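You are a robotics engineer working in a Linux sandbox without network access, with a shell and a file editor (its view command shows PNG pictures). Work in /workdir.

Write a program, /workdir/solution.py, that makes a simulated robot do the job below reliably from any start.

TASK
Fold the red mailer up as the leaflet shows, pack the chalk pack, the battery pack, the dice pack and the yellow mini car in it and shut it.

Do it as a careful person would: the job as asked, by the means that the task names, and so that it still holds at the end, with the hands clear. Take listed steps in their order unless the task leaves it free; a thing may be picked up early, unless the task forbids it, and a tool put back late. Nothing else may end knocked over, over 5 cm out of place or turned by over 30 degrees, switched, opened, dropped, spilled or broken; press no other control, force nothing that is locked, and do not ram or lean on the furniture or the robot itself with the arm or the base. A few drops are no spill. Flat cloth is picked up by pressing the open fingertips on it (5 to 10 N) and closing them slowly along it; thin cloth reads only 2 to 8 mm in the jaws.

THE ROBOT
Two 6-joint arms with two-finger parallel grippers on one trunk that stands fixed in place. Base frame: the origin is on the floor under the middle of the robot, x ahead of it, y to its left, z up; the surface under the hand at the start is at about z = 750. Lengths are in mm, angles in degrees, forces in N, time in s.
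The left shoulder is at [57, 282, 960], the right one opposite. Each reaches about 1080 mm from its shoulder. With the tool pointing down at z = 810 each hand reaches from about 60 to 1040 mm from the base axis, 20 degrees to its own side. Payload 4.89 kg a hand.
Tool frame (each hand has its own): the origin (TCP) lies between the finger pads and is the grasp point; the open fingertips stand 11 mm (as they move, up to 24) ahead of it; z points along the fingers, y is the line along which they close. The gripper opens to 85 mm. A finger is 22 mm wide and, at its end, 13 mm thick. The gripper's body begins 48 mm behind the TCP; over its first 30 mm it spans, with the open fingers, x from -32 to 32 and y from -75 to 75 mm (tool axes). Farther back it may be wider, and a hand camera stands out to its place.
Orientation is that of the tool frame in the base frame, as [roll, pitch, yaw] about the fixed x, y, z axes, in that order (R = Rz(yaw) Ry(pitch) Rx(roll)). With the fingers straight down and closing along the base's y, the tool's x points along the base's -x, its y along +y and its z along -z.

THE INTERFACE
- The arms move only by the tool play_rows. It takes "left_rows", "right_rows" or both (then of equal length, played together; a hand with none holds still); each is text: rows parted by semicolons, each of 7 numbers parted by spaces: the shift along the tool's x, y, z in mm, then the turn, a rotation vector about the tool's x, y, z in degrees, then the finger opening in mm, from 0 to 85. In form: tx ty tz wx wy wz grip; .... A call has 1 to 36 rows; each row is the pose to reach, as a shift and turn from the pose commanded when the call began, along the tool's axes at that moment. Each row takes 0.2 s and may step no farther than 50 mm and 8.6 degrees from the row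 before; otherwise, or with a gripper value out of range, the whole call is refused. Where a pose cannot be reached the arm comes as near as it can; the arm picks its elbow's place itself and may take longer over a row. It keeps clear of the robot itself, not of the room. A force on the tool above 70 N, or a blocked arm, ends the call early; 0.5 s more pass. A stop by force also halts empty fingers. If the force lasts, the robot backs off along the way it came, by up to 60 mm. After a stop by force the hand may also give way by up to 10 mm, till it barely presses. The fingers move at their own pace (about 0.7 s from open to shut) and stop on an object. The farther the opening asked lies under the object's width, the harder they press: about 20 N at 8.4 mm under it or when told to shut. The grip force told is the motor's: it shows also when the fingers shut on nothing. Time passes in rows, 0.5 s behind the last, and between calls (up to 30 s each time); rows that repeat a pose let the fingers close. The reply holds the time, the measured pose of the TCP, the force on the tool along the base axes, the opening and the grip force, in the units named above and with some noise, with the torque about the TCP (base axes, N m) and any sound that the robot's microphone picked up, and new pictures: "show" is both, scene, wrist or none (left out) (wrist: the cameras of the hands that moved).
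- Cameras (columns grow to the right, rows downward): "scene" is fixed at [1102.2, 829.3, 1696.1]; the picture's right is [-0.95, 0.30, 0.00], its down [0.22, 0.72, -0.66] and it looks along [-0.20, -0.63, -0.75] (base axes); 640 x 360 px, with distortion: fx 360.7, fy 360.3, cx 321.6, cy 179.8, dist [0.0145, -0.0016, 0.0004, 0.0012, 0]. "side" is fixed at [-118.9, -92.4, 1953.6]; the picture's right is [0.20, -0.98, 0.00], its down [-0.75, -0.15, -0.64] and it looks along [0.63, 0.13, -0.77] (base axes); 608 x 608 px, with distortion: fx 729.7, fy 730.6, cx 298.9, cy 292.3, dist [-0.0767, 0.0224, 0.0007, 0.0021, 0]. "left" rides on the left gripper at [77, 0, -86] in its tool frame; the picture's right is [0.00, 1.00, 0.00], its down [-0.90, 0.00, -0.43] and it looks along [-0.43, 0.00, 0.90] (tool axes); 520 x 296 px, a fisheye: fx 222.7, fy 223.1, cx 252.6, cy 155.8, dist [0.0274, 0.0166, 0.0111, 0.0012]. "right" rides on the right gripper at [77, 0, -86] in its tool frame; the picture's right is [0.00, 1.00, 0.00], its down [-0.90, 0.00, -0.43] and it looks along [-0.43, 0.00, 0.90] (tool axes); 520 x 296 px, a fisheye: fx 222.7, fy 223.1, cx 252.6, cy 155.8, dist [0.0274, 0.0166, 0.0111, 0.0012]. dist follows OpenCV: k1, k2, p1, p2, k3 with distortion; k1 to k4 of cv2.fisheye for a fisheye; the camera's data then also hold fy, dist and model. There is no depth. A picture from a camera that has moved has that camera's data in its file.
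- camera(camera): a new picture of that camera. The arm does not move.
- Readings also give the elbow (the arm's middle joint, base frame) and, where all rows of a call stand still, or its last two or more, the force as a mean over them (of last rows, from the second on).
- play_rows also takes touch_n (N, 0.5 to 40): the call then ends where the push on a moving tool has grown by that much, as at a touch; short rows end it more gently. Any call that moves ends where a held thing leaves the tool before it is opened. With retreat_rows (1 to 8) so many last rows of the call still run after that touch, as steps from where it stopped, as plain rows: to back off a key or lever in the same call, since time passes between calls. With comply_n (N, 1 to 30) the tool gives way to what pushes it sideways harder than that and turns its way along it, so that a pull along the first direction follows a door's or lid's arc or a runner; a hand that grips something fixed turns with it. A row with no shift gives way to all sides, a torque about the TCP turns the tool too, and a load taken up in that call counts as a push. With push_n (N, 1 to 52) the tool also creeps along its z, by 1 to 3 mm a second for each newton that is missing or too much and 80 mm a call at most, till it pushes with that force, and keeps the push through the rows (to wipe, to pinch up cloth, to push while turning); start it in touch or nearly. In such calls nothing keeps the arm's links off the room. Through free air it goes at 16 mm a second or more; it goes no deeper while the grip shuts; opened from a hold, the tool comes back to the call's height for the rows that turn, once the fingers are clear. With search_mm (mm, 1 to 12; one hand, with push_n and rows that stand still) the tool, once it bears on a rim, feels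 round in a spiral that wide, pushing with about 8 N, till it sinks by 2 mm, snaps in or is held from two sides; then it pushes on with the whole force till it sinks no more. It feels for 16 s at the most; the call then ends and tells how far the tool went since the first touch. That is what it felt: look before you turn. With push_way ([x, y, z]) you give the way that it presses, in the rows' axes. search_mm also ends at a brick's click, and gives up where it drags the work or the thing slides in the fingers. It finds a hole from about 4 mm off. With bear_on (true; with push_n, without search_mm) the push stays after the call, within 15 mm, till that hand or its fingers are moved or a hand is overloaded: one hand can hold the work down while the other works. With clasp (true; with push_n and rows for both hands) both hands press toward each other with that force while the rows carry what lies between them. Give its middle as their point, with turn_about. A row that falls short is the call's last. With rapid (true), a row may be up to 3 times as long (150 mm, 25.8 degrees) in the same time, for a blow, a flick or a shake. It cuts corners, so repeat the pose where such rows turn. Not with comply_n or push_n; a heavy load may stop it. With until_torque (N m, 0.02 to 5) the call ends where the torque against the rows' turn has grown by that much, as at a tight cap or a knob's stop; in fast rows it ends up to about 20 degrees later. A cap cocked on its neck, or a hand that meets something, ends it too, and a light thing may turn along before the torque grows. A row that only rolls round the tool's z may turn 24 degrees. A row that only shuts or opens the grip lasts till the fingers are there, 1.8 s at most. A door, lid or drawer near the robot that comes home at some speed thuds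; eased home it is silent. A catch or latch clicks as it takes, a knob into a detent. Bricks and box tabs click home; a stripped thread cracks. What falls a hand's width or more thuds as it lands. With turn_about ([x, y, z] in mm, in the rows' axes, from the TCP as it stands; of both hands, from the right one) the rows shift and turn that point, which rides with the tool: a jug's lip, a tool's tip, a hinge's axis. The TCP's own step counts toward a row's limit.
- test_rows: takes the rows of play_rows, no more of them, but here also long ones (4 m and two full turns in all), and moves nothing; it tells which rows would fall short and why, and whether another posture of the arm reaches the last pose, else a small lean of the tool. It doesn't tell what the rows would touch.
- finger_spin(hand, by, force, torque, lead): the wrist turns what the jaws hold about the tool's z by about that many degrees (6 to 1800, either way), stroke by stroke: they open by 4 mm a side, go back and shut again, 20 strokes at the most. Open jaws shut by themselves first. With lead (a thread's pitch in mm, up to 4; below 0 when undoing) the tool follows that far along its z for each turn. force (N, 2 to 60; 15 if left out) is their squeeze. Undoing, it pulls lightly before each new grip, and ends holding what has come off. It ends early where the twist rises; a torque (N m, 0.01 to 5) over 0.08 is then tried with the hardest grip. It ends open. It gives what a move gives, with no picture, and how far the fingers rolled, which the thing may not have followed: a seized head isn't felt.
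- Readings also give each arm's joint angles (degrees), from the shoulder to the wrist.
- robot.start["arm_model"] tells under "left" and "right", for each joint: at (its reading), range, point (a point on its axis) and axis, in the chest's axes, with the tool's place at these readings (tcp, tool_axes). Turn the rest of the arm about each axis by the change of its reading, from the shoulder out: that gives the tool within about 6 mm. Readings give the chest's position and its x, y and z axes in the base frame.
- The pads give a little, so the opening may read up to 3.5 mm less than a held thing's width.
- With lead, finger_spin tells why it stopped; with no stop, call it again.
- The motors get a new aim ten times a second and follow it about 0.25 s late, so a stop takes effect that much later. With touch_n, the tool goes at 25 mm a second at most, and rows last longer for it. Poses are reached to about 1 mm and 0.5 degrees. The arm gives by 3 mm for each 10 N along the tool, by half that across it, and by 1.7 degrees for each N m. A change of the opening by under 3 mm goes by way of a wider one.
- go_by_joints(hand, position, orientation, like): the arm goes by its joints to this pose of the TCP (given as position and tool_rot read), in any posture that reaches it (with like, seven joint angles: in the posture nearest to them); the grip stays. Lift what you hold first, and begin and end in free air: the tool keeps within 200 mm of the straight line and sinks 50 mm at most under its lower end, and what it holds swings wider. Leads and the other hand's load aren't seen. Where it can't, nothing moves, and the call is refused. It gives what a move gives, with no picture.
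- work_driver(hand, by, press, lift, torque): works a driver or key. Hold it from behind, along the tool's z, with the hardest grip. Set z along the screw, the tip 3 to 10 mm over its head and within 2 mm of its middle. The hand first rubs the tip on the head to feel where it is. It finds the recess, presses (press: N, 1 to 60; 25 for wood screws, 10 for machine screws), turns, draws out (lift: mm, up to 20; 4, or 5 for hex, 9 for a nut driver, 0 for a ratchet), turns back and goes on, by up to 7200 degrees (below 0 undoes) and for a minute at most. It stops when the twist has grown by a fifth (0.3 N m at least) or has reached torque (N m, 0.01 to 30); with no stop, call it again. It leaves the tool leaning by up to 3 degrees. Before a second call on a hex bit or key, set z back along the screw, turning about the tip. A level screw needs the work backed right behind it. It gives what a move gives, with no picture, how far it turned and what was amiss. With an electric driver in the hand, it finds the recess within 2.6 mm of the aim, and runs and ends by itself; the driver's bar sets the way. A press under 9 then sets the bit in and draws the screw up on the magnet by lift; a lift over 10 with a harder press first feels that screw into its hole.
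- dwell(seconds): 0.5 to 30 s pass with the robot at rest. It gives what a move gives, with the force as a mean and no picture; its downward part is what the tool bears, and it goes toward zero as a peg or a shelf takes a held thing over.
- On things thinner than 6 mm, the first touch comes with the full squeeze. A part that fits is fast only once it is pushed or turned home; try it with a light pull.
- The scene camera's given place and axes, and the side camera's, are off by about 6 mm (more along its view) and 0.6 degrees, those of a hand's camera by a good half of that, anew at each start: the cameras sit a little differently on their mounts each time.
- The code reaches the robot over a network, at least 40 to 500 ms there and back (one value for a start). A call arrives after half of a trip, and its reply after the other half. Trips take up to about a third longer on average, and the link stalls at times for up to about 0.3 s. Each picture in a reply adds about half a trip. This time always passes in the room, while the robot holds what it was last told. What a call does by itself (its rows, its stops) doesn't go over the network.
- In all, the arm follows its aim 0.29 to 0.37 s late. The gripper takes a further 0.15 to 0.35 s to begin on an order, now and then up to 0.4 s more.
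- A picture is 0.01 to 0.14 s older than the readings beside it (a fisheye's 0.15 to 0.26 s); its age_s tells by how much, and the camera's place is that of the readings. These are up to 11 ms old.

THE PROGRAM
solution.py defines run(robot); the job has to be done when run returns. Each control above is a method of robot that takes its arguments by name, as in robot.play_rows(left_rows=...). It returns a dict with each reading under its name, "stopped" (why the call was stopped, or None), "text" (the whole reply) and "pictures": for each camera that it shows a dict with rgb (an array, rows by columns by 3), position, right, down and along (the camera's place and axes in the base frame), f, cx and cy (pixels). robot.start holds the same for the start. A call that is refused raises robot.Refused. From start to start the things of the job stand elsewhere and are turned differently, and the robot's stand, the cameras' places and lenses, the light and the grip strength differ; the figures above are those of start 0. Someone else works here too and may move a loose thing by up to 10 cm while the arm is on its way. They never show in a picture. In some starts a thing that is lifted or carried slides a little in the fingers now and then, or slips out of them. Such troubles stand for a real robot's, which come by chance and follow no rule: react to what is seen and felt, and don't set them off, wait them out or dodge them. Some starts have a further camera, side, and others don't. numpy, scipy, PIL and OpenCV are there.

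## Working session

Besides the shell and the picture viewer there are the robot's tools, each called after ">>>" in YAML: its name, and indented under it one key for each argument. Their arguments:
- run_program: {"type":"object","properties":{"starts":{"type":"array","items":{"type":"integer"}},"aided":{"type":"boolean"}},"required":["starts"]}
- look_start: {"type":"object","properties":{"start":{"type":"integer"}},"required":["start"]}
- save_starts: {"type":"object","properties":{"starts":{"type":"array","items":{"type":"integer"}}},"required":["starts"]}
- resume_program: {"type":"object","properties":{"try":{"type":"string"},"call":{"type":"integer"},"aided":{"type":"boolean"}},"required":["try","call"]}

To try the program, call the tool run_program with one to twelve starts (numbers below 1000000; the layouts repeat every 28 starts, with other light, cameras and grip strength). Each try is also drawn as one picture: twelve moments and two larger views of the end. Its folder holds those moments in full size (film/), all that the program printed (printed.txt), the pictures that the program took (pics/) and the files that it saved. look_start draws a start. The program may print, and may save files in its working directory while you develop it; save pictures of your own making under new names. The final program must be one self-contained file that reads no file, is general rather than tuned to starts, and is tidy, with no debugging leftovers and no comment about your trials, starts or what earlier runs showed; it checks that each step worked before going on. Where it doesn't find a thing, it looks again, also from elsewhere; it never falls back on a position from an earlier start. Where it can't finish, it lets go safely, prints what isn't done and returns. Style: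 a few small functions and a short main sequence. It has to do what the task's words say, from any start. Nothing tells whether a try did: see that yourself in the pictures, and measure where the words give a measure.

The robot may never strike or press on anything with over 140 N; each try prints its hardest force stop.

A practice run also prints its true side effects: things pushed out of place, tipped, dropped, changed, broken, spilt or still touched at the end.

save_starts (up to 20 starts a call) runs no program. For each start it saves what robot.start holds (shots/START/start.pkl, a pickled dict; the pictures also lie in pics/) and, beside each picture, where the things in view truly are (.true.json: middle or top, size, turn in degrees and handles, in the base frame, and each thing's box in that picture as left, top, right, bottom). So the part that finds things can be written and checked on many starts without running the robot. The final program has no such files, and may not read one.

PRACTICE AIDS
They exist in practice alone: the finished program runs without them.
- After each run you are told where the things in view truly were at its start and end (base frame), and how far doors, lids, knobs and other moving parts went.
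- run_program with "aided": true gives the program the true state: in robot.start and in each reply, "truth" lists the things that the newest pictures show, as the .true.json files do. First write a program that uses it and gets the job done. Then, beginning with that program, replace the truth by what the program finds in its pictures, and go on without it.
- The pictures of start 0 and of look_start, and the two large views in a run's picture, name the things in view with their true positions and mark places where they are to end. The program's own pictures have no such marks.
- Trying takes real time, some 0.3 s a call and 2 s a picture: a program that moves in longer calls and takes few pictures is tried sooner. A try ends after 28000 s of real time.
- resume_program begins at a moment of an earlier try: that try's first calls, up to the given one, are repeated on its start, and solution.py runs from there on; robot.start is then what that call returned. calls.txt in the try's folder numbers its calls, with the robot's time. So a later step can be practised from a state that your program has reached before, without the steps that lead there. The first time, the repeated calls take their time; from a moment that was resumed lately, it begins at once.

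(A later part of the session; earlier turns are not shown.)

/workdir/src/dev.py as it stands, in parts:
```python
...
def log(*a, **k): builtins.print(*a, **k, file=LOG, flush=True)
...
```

>>> run_program:
  starts: [56,59,41,79,32,53]
  aided: true

```text
start 56: the program ran to its end; ended at 1859 s after 933 calls; force stops 0; side effects: none; picture: runs/052_start56/film.png
truly, at the start (base frame, mm): red mailer middle [789.0, 228.0, 751.0], turned -135.0 degrees; chalk pack middle [490.0, -146.0, 767.0], turned -36.0 degrees; red mailer inside top [792.0, 226.0, 753.0], turned -135.0 degrees; battery pack middle [528.0, -88.0, 767.0], turned -30.0 degrees; dice pack middle [566.0, -29.0, 768.0], turned -23.0 degrees; yellow mini car middle [452.0, -205.0, 769.0], turned -39.0 degrees; goods board middle [509.0, -117.0, 754.0], turned -33.0 degrees; red mailer right front ear middle [641.0, 200.0, 751.0], turned to -0.0 degrees (shut 90.0, open 0.0); red mailer front wall middle [728.0, 289.0, 751.0], turned to -0.0 degrees (shut 90.0, open 0.0); red mailer right inner wall middle [649.0, 88.0, 751.0], turned to 0.0 degrees (shut 90.0, open 0.0); red mailer right lid wing middle [829.0, 27.0, 751.0], turned to 0.0 degrees (shut 90.0, open 0.0); red mailer right back ear middle [760.0, 80.0, 751.0], turned to 0.0 degrees (shut 90.0, open 0.0); red mailer right wall top middle [671.0, 111.0, 751.0], turned to 0.0 degrees (shut 90.0, open 0.0); red mailer right outer wall middle [695.0, 134.0, 751.0], turned to -0.0 degrees (shut 90.0, open 0.0); red mailer left front ear middle [817.0, 376.0, 751.0], turned to -0.0 degrees (shut 90.0, open 0.0)
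truly, at the end (base frame, mm): red mailer middle [764.0, 132.0, 751.0], turned -111.0 degrees; chalk pack middle [791.0, 190.0, 761.0], turned -21.0 degrees; red mailer inside top [768.0, 131.0, 753.0], turned -111.0 degrees; battery pack middle [777.0, 160.0, 761.0], turned -21.0 degrees; dice pack middle [766.0, 137.0, 762.0], turned -21.0 degrees; yellow mini car middle [751.0, 91.0, 763.0], turned -22.0 degrees; red mailer tuck flap middle [788.0, 123.0, 933.0], turned to 55.4 degrees (shut 90.0, open 0.0); red mailer right lid wing middle [761.0, 37.0, 864.0], turned to 95.6 degrees (shut 90.0, open 0.0); red mailer right wall top middle [729.0, 38.0, 810.0], turned to 93.8 degrees (shut 90.0, open 0.0); red mailer lid middle [813.0, 113.0, 865.0], turned to 4.6 degrees (shut 90.0, open 0.0); red mailer left lid wing middle [832.0, 216.0, 865.0], turned to 60.9 degrees (shut 90.0, open 0.0); red mailer right outer wall middle [727.0, 35.0, 781.0], turned to 89.6 degrees (shut 90.0, open 0.0); red mailer right front ear middle [699.0, 49.0, 779.0], turned to 89.5 degrees (shut 90.0, open 0.0); red mailer right inner wall middle [730.0, 42.0, 781.0], turned to 85.5 degrees (shut 90.0, open 0.0); red mailer left wall top middle [800.0, 226.0, 810.0], turned to 94.7 degrees (shut 90.0, open 0.0); red mailer front wall middle [712.0, 152.0, 781.0], turned to 90.8 degrees (shut 90.0, open 0.0)
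truly, parts that move: red mailer right front ear turns from 90 (shut) to 0 (open) degrees: -0 at the start, -68.1 to 151.8 on the way, 89.5 at the end; red mailer front wall turns from 90 (shut) to 0 (open) degrees: -0 at the start, -0 to 157.7 on the way, 90.8 at the end; red mailer right inner wall turns from 90 (shut) to 0 (open) degrees: 0 at the start, 0 to 109.1 on the way, 85.5 at the end; red mailer right lid wing turns from 90 (shut) to 0 (open) degrees: 0 at the start, 0 to 163.5 on the way, 95.6 at the end; red mailer right back ear turns from 90 (shut) to 0 (open) degrees: 0 at the start, -70.5 to 148.2 on the way, 89.5 at the end; red mailer right wall top turns from 90 (shut) to 0 (open) degrees: 0 at the start, 0 to 98.6 on the way, 93.8 at the end; red mailer right outer wall turns from 90 (shut) to 0 (open) degrees: -0 at the start, -0.1 to 90.4 on the way, 89.6 at the end; red mailer left front ear turns from 90 (shut) to 0 (open) degrees: -0 at the start, -68.1 to 153.3 on the way, 89.5 at the end
crease the tuck flap: the right hand fell short
shut the lid: something is in the way of the lid
shut the lid: something is in the way of the lid
shut the lid: something is in the way of the lid
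shut the lid: something is in the way of the lid
shut the lid: something is in the way of the lid
shut the lid: something is in the way of the lid
shut the lid: something is in the way of the lid
shut the lid: something is in the way of the lid
shut the lid: something is in the way of the lid
Giving up, as it has failed too often.  Not done: shut the lid.

start 59: the program ran to its end; ended at 1670 s after 790 calls; force stops 0; side effects: none; picture: runs/052_start59/film.png
truly, at the start (base frame, mm): red mailer middle [756.0, 66.0, 751.0], turned -38.0 degrees; chalk pack middle [625.0, -232.0, 767.0], turned 17.0 degrees; red mailer inside top [758.0, 69.0, 753.0], turned -38.0 degrees; battery pack middle [601.0, -166.0, 767.0], turned 23.0 degrees; dice pack middle [578.0, -101.0, 768.0], turned 29.0 degrees; yellow mini car middle [649.0, -298.0, 769.0], turned 14.0 degrees; red mailer left inner wall middle [600.0, 189.0, 751.0], turned to 0.0 degrees (shut 90.0, open 0.0); red mailer left front ear middle [605.0, 77.0, 751.0], turned to -0.0 degrees (shut 90.0, open 0.0); red mailer left wall top middle [625.0, 169.0, 751.0], turned to 0.0 degrees (shut 90.0, open 0.0); red mailer left outer wall middle [651.0, 148.0, 751.0], turned to -0.0 degrees (shut 90.0, open 0.0); red mailer left back ear middle [710.0, 210.0, 751.0], turned to 0.0 degrees (shut 90.0, open 0.0); red mailer front wall middle [702.0, -1.0, 751.0], turned to 0.0 degrees (shut 90.0, open 0.0); red mailer left lid wing middle [773.0, 271.0, 751.0], turned to 0.0 degrees (shut 90.0, open 0.0); red mailer back wall middle [809.0, 133.0, 751.0], turned to -0.0 degrees (shut 90.0, open 0.0); goods board middle [613.0, -199.0, 754.0], turned 20.0 degrees; red mailer lid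 middle [861.0, 199.0, 751.0], turned to -0.0 degrees (shut 90.0, open 0.0)
truly, at the end (base frame, mm): red mailer left wall top middle [632.0, 188.0, 810.0], turned to 92.1 degrees (shut 90.0, open 0.0); red mailer right wall top middle [714.0, 6.0, 810.0], turned to 94.9 degrees (shut 90.0, open 0.0); red mailer left lid wing middle [636.0, 179.0, 787.0], turned to 96.1 degrees (shut 90.0, open 0.0); red mailer left outer wall middle [630.0, 191.0, 781.0], turned to 89.5 degrees (shut 90.0, open 0.0); red mailer left inner wall middle [633.0, 185.0, 781.0], turned to 87.2 degrees (shut 90.0, open 0.0); red mailer lid middle [673.0, 97.0, 808.0], turned to 91.1 degrees (shut 90.0, open 0.0); red mailer front wall middle [621.0, 74.0, 781.0], turned to 89.0 degrees (shut 90.0, open 0.0); red mailer right lid wing middle [710.0, 15.0, 787.0], turned to 94.2 degrees (shut 90.0, open 0.0); red mailer right inner wall middle [713.0, 9.0, 781.0], turned to 85.3 degrees (shut 90.0, open 0.0); red mailer right outer wall middle [715.0, 3.0, 781.0], turned to 89.6 degrees (shut 90.0, open 0.0); red mailer back wall middle [724.0, 120.0, 781.0], turned to 91.3 degrees (shut 90.0, open 0.0); goods board middle [613.0, -199.0, 754.0], turned 20.0 degrees
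truly, parts that move: red mailer left inner wall turns from 90 (shut) to 0 (open) degrees: 0 at the start, 0 to 109.1 on the way, 87.2 at the end; red mailer left front ear turns from 90 (shut) to 0 (open) degrees: -0 at the start, -65.4 to 151.6 on the way, 89.5 at the end; red mailer left wall top turns from 90 (shut) to 0 (open) degrees: 0 at the start, -0.1 to 98.7 on the way, 92.1 at the end; red mailer left outer wall turns from 90 (shut) to 0 (open) degrees: -0 at the start, -0 to 90.4 on the way, 89.5 at the end; red mailer left back ear turns from 90 (shut) to 0 (open) degrees: 0 at the start, -71.9 to 150.3 on the way, 89.5 at the end; red mailer front wall turns from 90 (shut) to 0 (open) degrees: 0 at the start, 0 to 156.9 on the way, 89 at the end; red mailer left lid wing turns from 90 (shut) to 0 (open) degrees: 0 at the start, 0 to 163.1 on the way, 96.1 at the end; red mailer back wall turns from 90 (shut) to 0 (open) degrees: -0 at the start, -0.1 to 158.9 on the way, 91.3 at the end
pack the yellow mini car: something is in the way of the yellow mini car
The mailer is folded, packed and shut.

start 41: the program ran to its end; ended at 388 s after 199 calls; force stops 0; side effects: none; picture: runs/052_start41/film.png
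truly, at the start (base frame, mm): red mailer middle [818.0, 261.0, 751.0], turned -141.0 degrees; chalk pack middle [631.0, -101.0, 767.0], turned 28.0 degrees; red mailer inside top [820.0, 258.0, 753.0], turned -141.0 degrees; battery pack middle [595.0, -42.0, 767.0], turned 35.0 degrees; dice pack middle [558.0, 18.0, 768.0], turned 41.0 degrees; yellow mini car middle [668.0, -161.0, 769.0], turned 26.0 degrees; red mailer right front ear middle [668.0, 248.0, 751.0], turned to -0.0 degrees (shut 90.0, open 0.0); red mailer front wall middle [763.0, 328.0, 751.0], turned to 0.0 degrees (shut 90.0, open 0.0); goods board middle [613.0, -72.0, 754.0], turned 32.0 degrees; red mailer right outer wall middle [715.0, 177.0, 751.0], turned to -0.0 degrees (shut 90.0, open 0.0); red mailer right wall top middle [689.0, 156.0, 751.0], turned to 0.0 degrees (shut 90.0, open 0.0); red mailer right inner wall middle [664.0, 136.0, 751.0], turned to 0.0 degrees (shut 90.0, open 0.0); red mailer left front ear middle [861.0, 406.0, 751.0], turned to -0.0 degrees (shut 90.0, open 0.0); red mailer right back ear middle [775.0, 117.0, 751.0], turned to 0.0 degrees (shut 90.0, open 0.0); red mailer left outer wall middle [921.0, 346.0, 751.0], turned to -0.0 degrees (shut 90.0, open 0.0)
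truly, at the end (base frame, mm): red mailer middle [644.0, 144.0, 752.0], turned -34.0 degrees; chalk pack middle [631.0, -101.0, 767.0], turned 28.0 degrees; red mailer inside top [646.0, 148.0, 753.0], turned -34.0 degrees; battery pack middle [595.0, -42.0, 767.0], turned 35.0 degrees; dice pack middle [558.0, 18.0, 768.0], turned 41.0 degrees; yellow mini car middle [668.0, -161.0, 769.0], turned 26.0 degrees; red mailer left lid wing middle [585.0, 260.0, 865.0], turned to 1.4 degrees (shut 90.0, open 0.0); red mailer tuck flap middle [688.0, 209.0, 944.0], turned to -0.6 degrees (shut 90.0, open 0.0); red mailer lid middle [679.0, 196.0, 864.0], turned to -14.9 degrees (shut 90.0, open 0.0); red mailer left back ear middle [585.0, 270.0, 781.0], turned to -40.3 degrees (shut 90.0, open 0.0); red mailer front wall middle [600.0, 81.0, 772.0], turned to 45.7 degrees (shut 90.0, open 0.0); red mailer right lid wing middle [773.0, 132.0, 865.0], turned to 0.0 degrees (shut 90.0, open 0.0); red mailer left front ear middle [498.0, 152.0, 772.0], turned to -0.0 degrees (shut 90.0, open 0.0); red mailer left inner wall middle [480.0, 256.0, 751.0], turned to -0.0 degrees (shut 90.0, open 0.0); red mailer left wall top middle [507.0, 238.0, 751.0], turned to -0.0 degrees (shut 90.0, open 0.0); red mailer left outer wall middle [534.0, 219.0, 751.0], turned to -0.0 degrees (shut 90.0, open 0.0)
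truly, parts that move: red mailer right front ear turns from 90 (shut) to 0 (open) degrees: -0 at the start, -0 to -0 on the way, 0 at the end; red mailer front wall turns from 90 (shut) to 0 (open) degrees: 0 at the start, 0 to 92 on the way, 45.7 at the end; red mailer right outer wall turns from 90 (shut) to 0 (open) degrees: -0 at the start, -0 to 0.6 on the way, 0.4 at the end; red mailer right wall top turns from 90 (shut) to 0 (open) degrees: 0 at the start, 0 to 0 on the way, -0 at the end; red mailer right inner wall turns from 90 (shut) to 0 (open) degrees: 0 at the start, 0 to 0 on the way, -0 at the end; red mailer left front ear turns from 90 (shut) to 0 (open) degrees: -0 at the start, -0 to -0 on the way, -0 at the end; red mailer right back ear turns from 90 (shut) to 0 (open) degrees: 0 at the start, -40.4 to 0.1 on the way, -40.4 at the end; red mailer left outer wall turns from 90 (shut) to 0 (open) degrees: -0 at the start, -0 to 0.3 on the way, -0 at the end
Giving up, as it has failed too often.  Not done: fold the front wall; fold the right ears; fold the left ears; roll the left side wall; roll the right side wall; fold the right lid wing; fold the left lid wing; crease the tuck flap; pack the chalk pack; pack the battery pack; pack the dice pack; pack the yellow mini car; shut the lid.

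start 79: the program ran to its end; ended at 1506 s after 813 calls; force stops 0; side effects: none; picture: runs/052_start79/film.png
truly, at the start (base frame, mm): red mailer middle [760.0, 352.0, 751.0], turned -149.0 degrees; chalk pack middle [403.0, 24.0, 767.0], turned -63.0 degrees; red mailer inside top [762.0, 348.0, 753.0], turned -149.0 degrees; battery pack middle [464.0, 60.0, 767.0], turned -56.0 degrees; dice pack middle [524.0, 95.0, 768.0], turned -50.0 degrees; yellow mini car middle [343.0, -11.0, 769.0], turned -66.0 degrees; goods board middle [433.0, 42.0, 754.0], turned -60.0 degrees; red mailer right front ear middle [610.0, 360.0, 751.0], turned to -0.0 degrees (shut 90.0, open 0.0); red mailer front wall middle [716.0, 425.0, 751.0], turned to 0.0 degrees (shut 90.0, open 0.0); red mailer right wall top middle [618.0, 267.0, 751.0], turned to 0.0 degrees (shut 90.0, open 0.0); red mailer right inner wall middle [590.0, 250.0, 751.0], turned to 0.0 degrees (shut 90.0, open 0.0); red mailer right outer wall middle [646.0, 283.0, 751.0], turned to -0.0 degrees (shut 90.0, open 0.0); red mailer right lid wing middle [750.0, 146.0, 751.0], turned to 0.0 degrees (shut 90.0, open 0.0); red mailer right back ear middle [696.0, 215.0, 751.0], turned to 0.0 degrees (shut 90.0, open 0.0); red mailer left front ear middle [824.0, 488.0, 751.0], turned to -0.0 degrees (shut 90.0, open 0.0)
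truly, at the end (base frame, mm): red mailer middle [808.0, 217.0, 751.0], turned -120.0 degrees; chalk pack middle [433.0, 18.0, 767.0], turned -59.0 degrees; red mailer inside top [812.0, 215.0, 753.0], turned -120.0 degrees; battery pack middle [464.0, 60.0, 767.0], turned -56.0 degrees; dice pack middle [524.0, 95.0, 768.0], turned -50.0 degrees; yellow mini car middle [343.0, -11.0, 769.0], turned -66.0 degrees; goods board middle [433.0, 42.0, 754.0], turned -60.0 degrees; red mailer right lid wing middle [820.0, 108.0, 870.0], turned to 96.2 degrees (shut 90.0, open 0.0); red mailer tuck flap middle [886.0, 173.0, 933.0], turned to 57.0 degrees (shut 90.0, open 0.0); red mailer right wall top middle [759.0, 130.0, 811.0], turned to 85.7 degrees (shut 90.0, open 0.0); red mailer lid middle [881.0, 176.0, 861.0], turned to -16.8 degrees (shut 90.0, open 0.0); red mailer right outer wall middle [757.0, 127.0, 781.0], turned to 89.5 degrees (shut 90.0, open 0.0); red mailer right inner wall middle [761.0, 134.0, 782.0], turned to 93.6 degrees (shut 90.0, open 0.0); red mailer right back ear middle [789.0, 113.0, 782.0], turned to 89.4 degrees (shut 90.0, open 0.0); red mailer right front ear middle [732.0, 146.0, 779.0], turned to 89.5 degrees (shut 90.0, open 0.0); red mailer left lid wing middle [908.0, 263.0, 870.0], turned to 98.5 degrees (shut 90.0, open 0.0)
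truly, parts that move: red mailer right front ear turns from 90 (shut) to 0 (open) degrees: -0 at the start, -66.7 to 149.4 on the way, 89.5 at the end; red mailer front wall turns from 90 (shut) to 0 (open) degrees: 0 at the start, 0 to 157.3 on the way, 90.6 at the end; red mailer right wall top turns from 90 (shut) to 0 (open) degrees: 0 at the start, 0 to 98.6 on the way, 85.7 at the end; red mailer right inner wall turns from 90 (shut) to 0 (open) degrees: 0 at the start, 0 to 108.9 on the way, 93.6 at the end; red mailer right outer wall turns from 90 (shut) to 0 (open) degrees: -0 at the start, -0.1 to 90.4 on the way, 89.5 at the end; red mailer right lid wing turns from 90 (shut) to 0 (open) degrees: 0 at the start, 0 to 160.9 on the way, 96.2 at the end; red mailer right back ear turns from 90 (shut) to 0 (open) degrees: 0 at the start, -37 to 149.9 on the way, 89.4 at the end; red mailer left front ear turns from 90 (shut) to 0 (open) degrees: -0 at the start, -66.7 to 147.4 on the way, 89.5 at the end
pack the chalk pack: something is in the way of the chalk pack
pack the chalk pack: something is in the way of the chalk pack
pack the chalk pack: something is in the way of the chalk pack
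pack the chalk pack: something is in the way of the chalk pack
pack the chalk pack: something is in the way of the chalk pack
pack the chalk pack: something is in the way of the chalk pack
pack the chalk pack: something is in the way of the chalk pack
pack the chalk pack: something is in the way of the chalk pack
pack the chalk pack: something is in the way of the chalk pack
Giving up, as it has failed too often.  Not done: pack the chalk pack; pack the battery pack; pack the dice pack; pack the yellow mini car; shut the lid.

start 32: the program ran to its end; ended at 1545 s after 751 calls; force stops 1, the hardest at 70 N; side effects: none; picture: runs/052_start32/film.png
truly, at the start (base frame, mm): red mailer middle [695.0, 305.0, 751.0], turned -160.0 degrees; chalk pack middle [410.0, -36.0, 767.0], turned -50.0 degrees; red mailer inside top [696.0, 302.0, 753.0], turned -160.0 degrees; battery pack middle [460.0, 12.0, 767.0], turned -43.0 degrees; dice pack middle [511.0, 61.0, 768.0], turned -37.0 degrees; yellow mini car middle [359.0, -84.0, 769.0], turned -52.0 degrees; red mailer right front ear middle [549.0, 343.0, 751.0], turned to -0.0 degrees (shut 90.0, open 0.0); red mailer front wall middle [666.0, 386.0, 751.0], turned to 0.0 degrees (shut 90.0, open 0.0); red mailer right outer wall middle [570.0, 260.0, 751.0], turned to -0.0 degrees (shut 90.0, open 0.0); red mailer right wall top middle [539.0, 249.0, 751.0], turned to 0.0 degrees (shut 90.0, open 0.0); red mailer right inner wall middle [508.0, 238.0, 751.0], turned to 0.0 degrees (shut 90.0, open 0.0); red mailer right back ear middle [606.0, 184.0, 751.0], turned to 0.0 degrees (shut 90.0, open 0.0); red mailer back wall middle [724.0, 224.0, 751.0], turned to -0.0 degrees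 (shut 90.0, open 0.0); red mailer left front ear middle [784.0, 427.0, 751.0], turned to -0.0 degrees (shut 90.0, open 0.0); goods board middle [435.0, -12.0, 754.0], turned -46.0 degrees; red mailer left outer wall middle [820.0, 350.0, 751.0], turned to -0.0 degrees (shut 90.0, open 0.0)
truly, at the end (base frame, mm): red mailer left wall top middle [608.0, 322.0, 810.0], turned to 90.5 degrees (shut 90.0, open 0.0); red mailer right wall top middle [678.0, 134.0, 811.0], turned to 89.9 degrees (shut 90.0, open 0.0); red mailer left lid wing middle [612.0, 312.0, 787.0], turned to 96.7 degrees (shut 90.0, open 0.0); red mailer left outer wall middle [607.0, 326.0, 781.0], turned to 89.5 degrees (shut 90.0, open 0.0); red mailer left inner wall middle [610.0, 319.0, 781.0], turned to 88.8 degrees (shut 90.0, open 0.0); red mailer lid middle [643.0, 228.0, 808.0], turned to 91.1 degrees (shut 90.0, open 0.0); red mailer right lid wing middle [674.0, 145.0, 787.0], turned to 98.1 degrees (shut 90.0, open 0.0); red mailer right inner wall middle [676.0, 138.0, 782.0], turned to 89.4 degrees (shut 90.0, open 0.0); red mailer right outer wall middle [679.0, 131.0, 781.0], turned to 89.5 degrees (shut 90.0, open 0.0); red mailer front wall middle [589.0, 209.0, 781.0], turned to 89.0 degrees (shut 90.0, open 0.0); red mailer back wall middle [695.0, 248.0, 781.0], turned to 91.3 degrees (shut 90.0, open 0.0); goods board middle [435.0, -12.0, 754.0], turned -46.0 degrees
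truly, parts that move: red mailer right front ear turns from 90 (shut) to 0 (open) degrees: -0 at the start, -65 to 152.8 on the way, 89.8 at the end; red mailer front wall turns from 90 (shut) to 0 (open) degrees: 0 at the start, 0 to 156.8 on the way, 89 at the end; red mailer right outer wall turns from 90 (shut) to 0 (open) degrees: -0 at the start, -0.1 to 90.5 on the way, 89.5 at the end; red mailer right wall top turns from 90 (shut) to 0 (open) degrees: 0 at the start, -0.2 to 98.4 on the way, 89.9 at the end; red mailer right inner wall turns from 90 (shut) to 0 (open) degrees: 0 at the start, -0.2 to 109.3 on the way, 89.4 at the end; red mailer right back ear turns from 90 (shut) to 0 (open) degrees: 0 at the start, -72.2 to 145.7 on the way, 89.8 at the end; red mailer back wall turns from 90 (shut) to 0 (open) degrees: -0 at the start, -0 to 159 on the way, 91.3 at the end; red mailer left front ear turns from 90 (shut) to 0 (open) degrees: -0 at the start, -65 to 151 on the way, 89.5 at the end
fold the front wall: the left arm was stopped: stopped in row 13 (right hand): the force on the tool passed its limit at 70 N (the readings are from after the stop); the commanded pose is now the measured one
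The mailer is folded, packed and shut.

start 53: the program ran to its end; ended at 2296 s after 1238 calls; force stops 3, the hardest at 70 N; side effects: none; picture: runs/052_start53/film.png
truly, at the start (base frame, mm): red mailer middle [799.0, 219.0, 751.0], turned -150.0 degrees; chalk pack middle [730.0, -209.0, 767.0], turned 177.0 degrees; red mailer inside top [801.0, 215.0, 753.0], turned -150.0 degrees; battery pack middle [731.0, -279.0, 767.0], turned -177.0 degrees; dice pack middle [731.0, -349.0, 768.0], turned -170.0 degrees; yellow mini car middle [730.0, -139.0, 769.0], turned 174.0 degrees; goods board middle [731.0, -244.0, 754.0], turned -180.0 degrees; red mailer right inner wall middle [627.0, 120.0, 751.0], turned to 0.0 degrees (shut 90.0, open 0.0); red mailer right wall top middle [655.0, 136.0, 751.0], turned to 0.0 degrees (shut 90.0, open 0.0); red mailer right front ear middle [648.0, 230.0, 751.0], turned to -0.0 degrees (shut 90.0, open 0.0); red mailer right outer wall middle [683.0, 153.0, 751.0], turned to -0.0 degrees (shut 90.0, open 0.0); red mailer right back ear middle [732.0, 83.0, 751.0], turned to 0.0 degrees (shut 90.0, open 0.0); red mailer front wall middle [756.0, 293.0, 751.0], turned to 0.0 degrees (shut 90.0, open 0.0); red mailer right lid wing middle [785.0, 13.0, 751.0], turned to 0.0 degrees (shut 90.0, open 0.0); red mailer back wall middle [842.0, 144.0, 751.0], turned to -0.0 degrees (shut 90.0, open 0.0)
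truly, at the end (base frame, mm): red mailer right wall top middle [554.0, 4.0, 810.0], turned to 93.6 degrees (shut 90.0, open 0.0); red mailer front wall middle [575.0, 118.0, 781.0], turned to 89.0 degrees (shut 90.0, open 0.0); red mailer tuck flap middle [578.0, 116.0, 780.0], turned to 88.5 degrees (shut 90.0, open 0.0); red mailer lid middle [619.0, 81.0, 808.0], turned to 91.1 degrees (shut 90.0, open 0.0); red mailer right lid wing middle [562.0, 12.0, 787.0], turned to 97.2 degrees (shut 90.0, open 0.0); red mailer right outer wall middle [552.0, 2.0, 781.0], turned to 89.5 degrees (shut 90.0, open 0.0); red mailer right inner wall middle [557.0, 7.0, 781.0], turned to 85.7 degrees (shut 90.0, open 0.0); red mailer left wall top middle [684.0, 157.0, 810.0], turned to 94.8 degrees (shut 90.0, open 0.0); red mailer left inner wall middle [681.0, 155.0, 781.0], turned to 84.5 degrees (shut 90.0, open 0.0); red mailer left outer wall middle [686.0, 160.0, 781.0], turned to 89.6 degrees (shut 90.0, open 0.0); red mailer back wall middle [662.0, 45.0, 781.0], turned to 91.3 degrees (shut 90.0, open 0.0); goods board middle [731.0, -244.0, 754.0], turned -180.0 degrees
truly, parts that move: red mailer right inner wall turns from 90 (shut) to 0 (open) degrees: 0 at the start, 0 to 109.4 on the way, 85.7 at the end; red mailer right wall top turns from 90 (shut) to 0 (open) degrees: 0 at the start, 0 to 98.4 on the way, 93.6 at the end; red mailer right front ear turns from 90 (shut) to 0 (open) degrees: -0 at the start, -68 to 155.3 on the way, 89.5 at the end; red mailer right outer wall turns from 90 (shut) to 0 (open) degrees: -0 at the start, -0.1 to 90.5 on the way, 89.5 at the end; red mailer right back ear turns from 90 (shut) to 0 (open) degrees: 0 at the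 start, -72.5 to 147.7 on the way, 89.7 at the end; red mailer front wall turns from 90 (shut) to 0 (open) degrees: 0 at the start, 0 to 157.7 on the way, 89 at the end; red mailer right lid wing turns from 90 (shut) to 0 (open) degrees: 0 at the start, 0 to 163.2 on the way, 97.2 at the end; red mailer back wall turns from 90 (shut) to 0 (open) degrees: -0 at the start, -0 to 159.1 on the way, 91.3 at the end
fold the front wall: the right hand fell short
roll the left side wall: the left arm was stopped: stopped in row 9 (right hand): the force on the tool passed its limit at 70 N (the readings are from after the stop); the commanded pose is now the measured one
shut the lid: the right arm was stopped: stopped in row 2 (right hand): the force on the tool passed its limit at 70 N (the readings are from after the stop); the commanded pose is now the measured one
shut the lid: the fingers missed the front wall
shut the lid: the right arm was stopped: stopped in row 2 (right hand): the force on the tool passed its limit at 70 N (the readings are from after the stop); the commanded pose is now the measured one
Giving up, as it has failed too often.  Not done: shut the lid.
```

```bash
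cd /workdir; cat > L.sh <<'E'
#!/bin/bash
# L.sh RUN_START [from-pattern] [lines]: compact log
sed -n "/${2:-.}/,\$p" /workdir/runs/$1/log.txt | grep -v "^ *attempt\|^ *nip\|^ *scoop\|^ *slide\|^ *fold_[ewf]\|^ *roll\|^ *put_in" | sed 's/(the readings.*//; s/stopped: stopped in//; s/the force on the tool passed its limit at//; s/ sh0/ /; s/ [0-9]*s / /' | cut -c1-${4:-150} | head -${3:-40}
E
chmod +x L.sh; cat /tmp/pB.txt | cut -c1-420; echo; ./L.sh 052_start56 "RIGHT LID" 22; echo; ./L.sh 052_start41 . 22
```

```text
2 [325. 569. -87.] edge 125 !0 there is no room for it !0 there is no room for it !0 there is no room for it FAIL cpu 2 sim 19 mem 132
11 [354. 506. -97.] edge 137 ->[494. 506. -97.] 0l35 + ->[454. 506.   3.] 1l40 ->[334. 506.  93.] 2l23 !3 no clear way for the left hand !3 no clear way for the left hand !3 no clear way for the left hand ->[454. 586. -87.] 3r40 ->[634. 346. -77.] 4l21 5l31 6r20 ->[354. 386. -87.] 7r31 !8 no clear way for the left hand !8 no clear way for the left hand !8 no clear way for the left hand ->[354. 406. -97.] !8 no clear 
12 [431. 515.  48.] edge 227 ->[451. 535.  48.] 0l32 ->[431. 575.   8.] 1l33 ->[371. 475.  78.] 2l24 3l40 + ->[371. 415. 258.] !4 no clear way for the left hand !4 no clear way for the left hand ->[371. 395. 258.] 4l38 5l31 6r32 7r32 8l20 ->[391. 255. 468.] 9l22 10l26 11l28 12l28 13l27 14l21 cpu 104 sim 1137 mem 149
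14 [340. 437. -83.] edge 140 !0 there is no room for it !0 there is no room for it !0 there is no room for it FAIL cpu 3 sim 18 mem 149

FOLD THE RIGHT LID WING way 1 right c388 t768
 survey #48 c417 [ 774. 86. -138.] .94 rlw=93 l=-19 ERR [-0.6 0.7 -0.3] TRUE l=-19 rlw=96
MOVE c417 t830
  to [714.4 105.7  21.7]
 survey #50 c437 [714. 106. 22.] .89 ERR [ 0.3 0.7 -0.4] TRUE 
FOLD THE LEFT LID WING way 0 left c437 t888
 survey #53 c466 [714. 107. 22.] .91 llw=94 l=-19 ERR [ 0.8 -1.8 -0.3] TRUE l=-19 llw=70
CREASE THE TUCK FLAP way 0 left c466 t954
 fold_tuck #55 c480 [713. 109. 22.] .80 l=-23 tf=6 ERR [-0. -0.5 -0.5] TRUE l=-19 llw=70
  TROUBLE the right hand fell short c491
 survey #56 c497 [713. 109. 22.] .92 tf=55 l=-18 ERR [-0.1 -0.2 -0.4] TRUE l=-19 tf=58 llw=70
  search #58 chalk pack [ 492. -144.] in box [-299. -153.] w46 ERR [1.8 2.3] -0
PACK THE CHALK PACK way 1 right c502 t1026
  search #60 chalk pack [ 491. -146.] in box [-301. -155.] w33 ERR [ 0.6 -0.1] -0
  search #61 chalk pack [ 490. -146.] in box [-301. -154.] w34 ERR [-0.3  0.5] -0
 survey #63 c533 [713. 109. 22.] .93 ERR [-0.1 -0. -0.3] TRUE llw=70
  search #65 chalk pack [658.  91.] in box [-58.   3.] w34 ERR [ 0.6 -1.5] -0
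  search #66 battery pack [529. -86.] in box [-243. -113.] w39 ERR [0.6 1.7] -1
PACK THE BATTERY PACK way 1 right c540 t1090
  search #68 battery pack [529. -87.] in box [-243. -114.] w32 ERR [1.1 1.1] 1
  search #69 battery pack [528. -86.] in box [-244. -113.] w31 ERR [-0.3  1.6] 0
 survey #71 c571 [713. 109. 22.] .92 ERR [-0.2 -0. -0.3] TRUE llw=70

RAISE THE FRONT WALL way 42 left c24 t41
 survey #10 c61 [ 818. 260. -141.] .97 fw=47 ERR [ 0.4 0.2 -0.3] TRUE fw=47
MOVE c61 t109
  to [698.4 160.2 -61.3]
 survey #12 c80 [699. 160. -61.] .97 ERR [-0.7 0.9 -0.3] TRUE 
FOLD THE BACK WALL way 8 left c80 t163
 fold_back #16 c114 [699. 161. -61.] .76 bw=17 l=11 ERR [-0.8 0.5 -0.1] TRUE bw=17 l=11
 survey #17 c127 [644. 144. -34.] .93 bw=93 l=-14 rbe=-42 lbe=-43 ERR [-0.5 -0. -0.2] TRUE bw=94 l=-15 rbe=-40 lbe=-40
MOVE c127 t256
  TROUBLE there is no room for it
 survey #18 c133 [643. 144. -34.] .92 ERR [-0.6 0. -0.2] TRUE 
MOVE c133 t274
  TROUBLE there is no room for it
 survey #19 c139 [643. 144. -34.] .93 ERR [-0.6 -0.1 -0.2] TRUE 
MOVE c139 t284
  TROUBLE there is no room for it
 survey #20 c145 [643. 144. -34.] .93 ERR [-0.7 -0.1 -0.2] TRUE 
MOVE c145 t295
  TROUBLE there is no room for it
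 survey #21 c151 [643. 144. -34.] .93 ERR [-0.7 -0.1 -0.2] TRUE 
MOVE c151 t305
  TROUBLE there is no room for it
```

```bash
cd /workdir; wc -l src/*.py; ls runs | tail -30
```

```text
## context 6
finger-card friction == card-table (0.45): press-drag slips (60-80% with push_n 9; >=16N gives 70N spikes). Elbow real limit 157.5. Nip works over table edge (inner finger rests on base). dev/ed.py sub() helper.
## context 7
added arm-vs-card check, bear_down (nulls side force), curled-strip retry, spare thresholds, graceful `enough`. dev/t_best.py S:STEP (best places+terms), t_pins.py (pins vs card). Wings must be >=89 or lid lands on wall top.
  175 src/10_geometry.py
   97 src/20_mailer.py
  127 src/30_arms.py
  165 src/40_robot.py
  399 src/50_seeing.py
  227 src/60_plan.py
   91 src/65_looking.py
  326 src/70_steps.py
  235 src/80_job.py
   47 src/aid.py
   78 src/dev.py
   24 src/fake.py
 1991 total
041_start19
041_start47
042_start47
043_start19
043_start75
044_start19
044_start47
046_start1
046_start17
046_start19
046_start22
047_start2
048_start2
049_start2
050_start1
050_start2
050_start5
050_start8
051_start28
051_start29
051_start31
051_start35
051_start36
051_start51
052_start32
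052_start41
052_start53
052_start56
052_start59
052_start79
```

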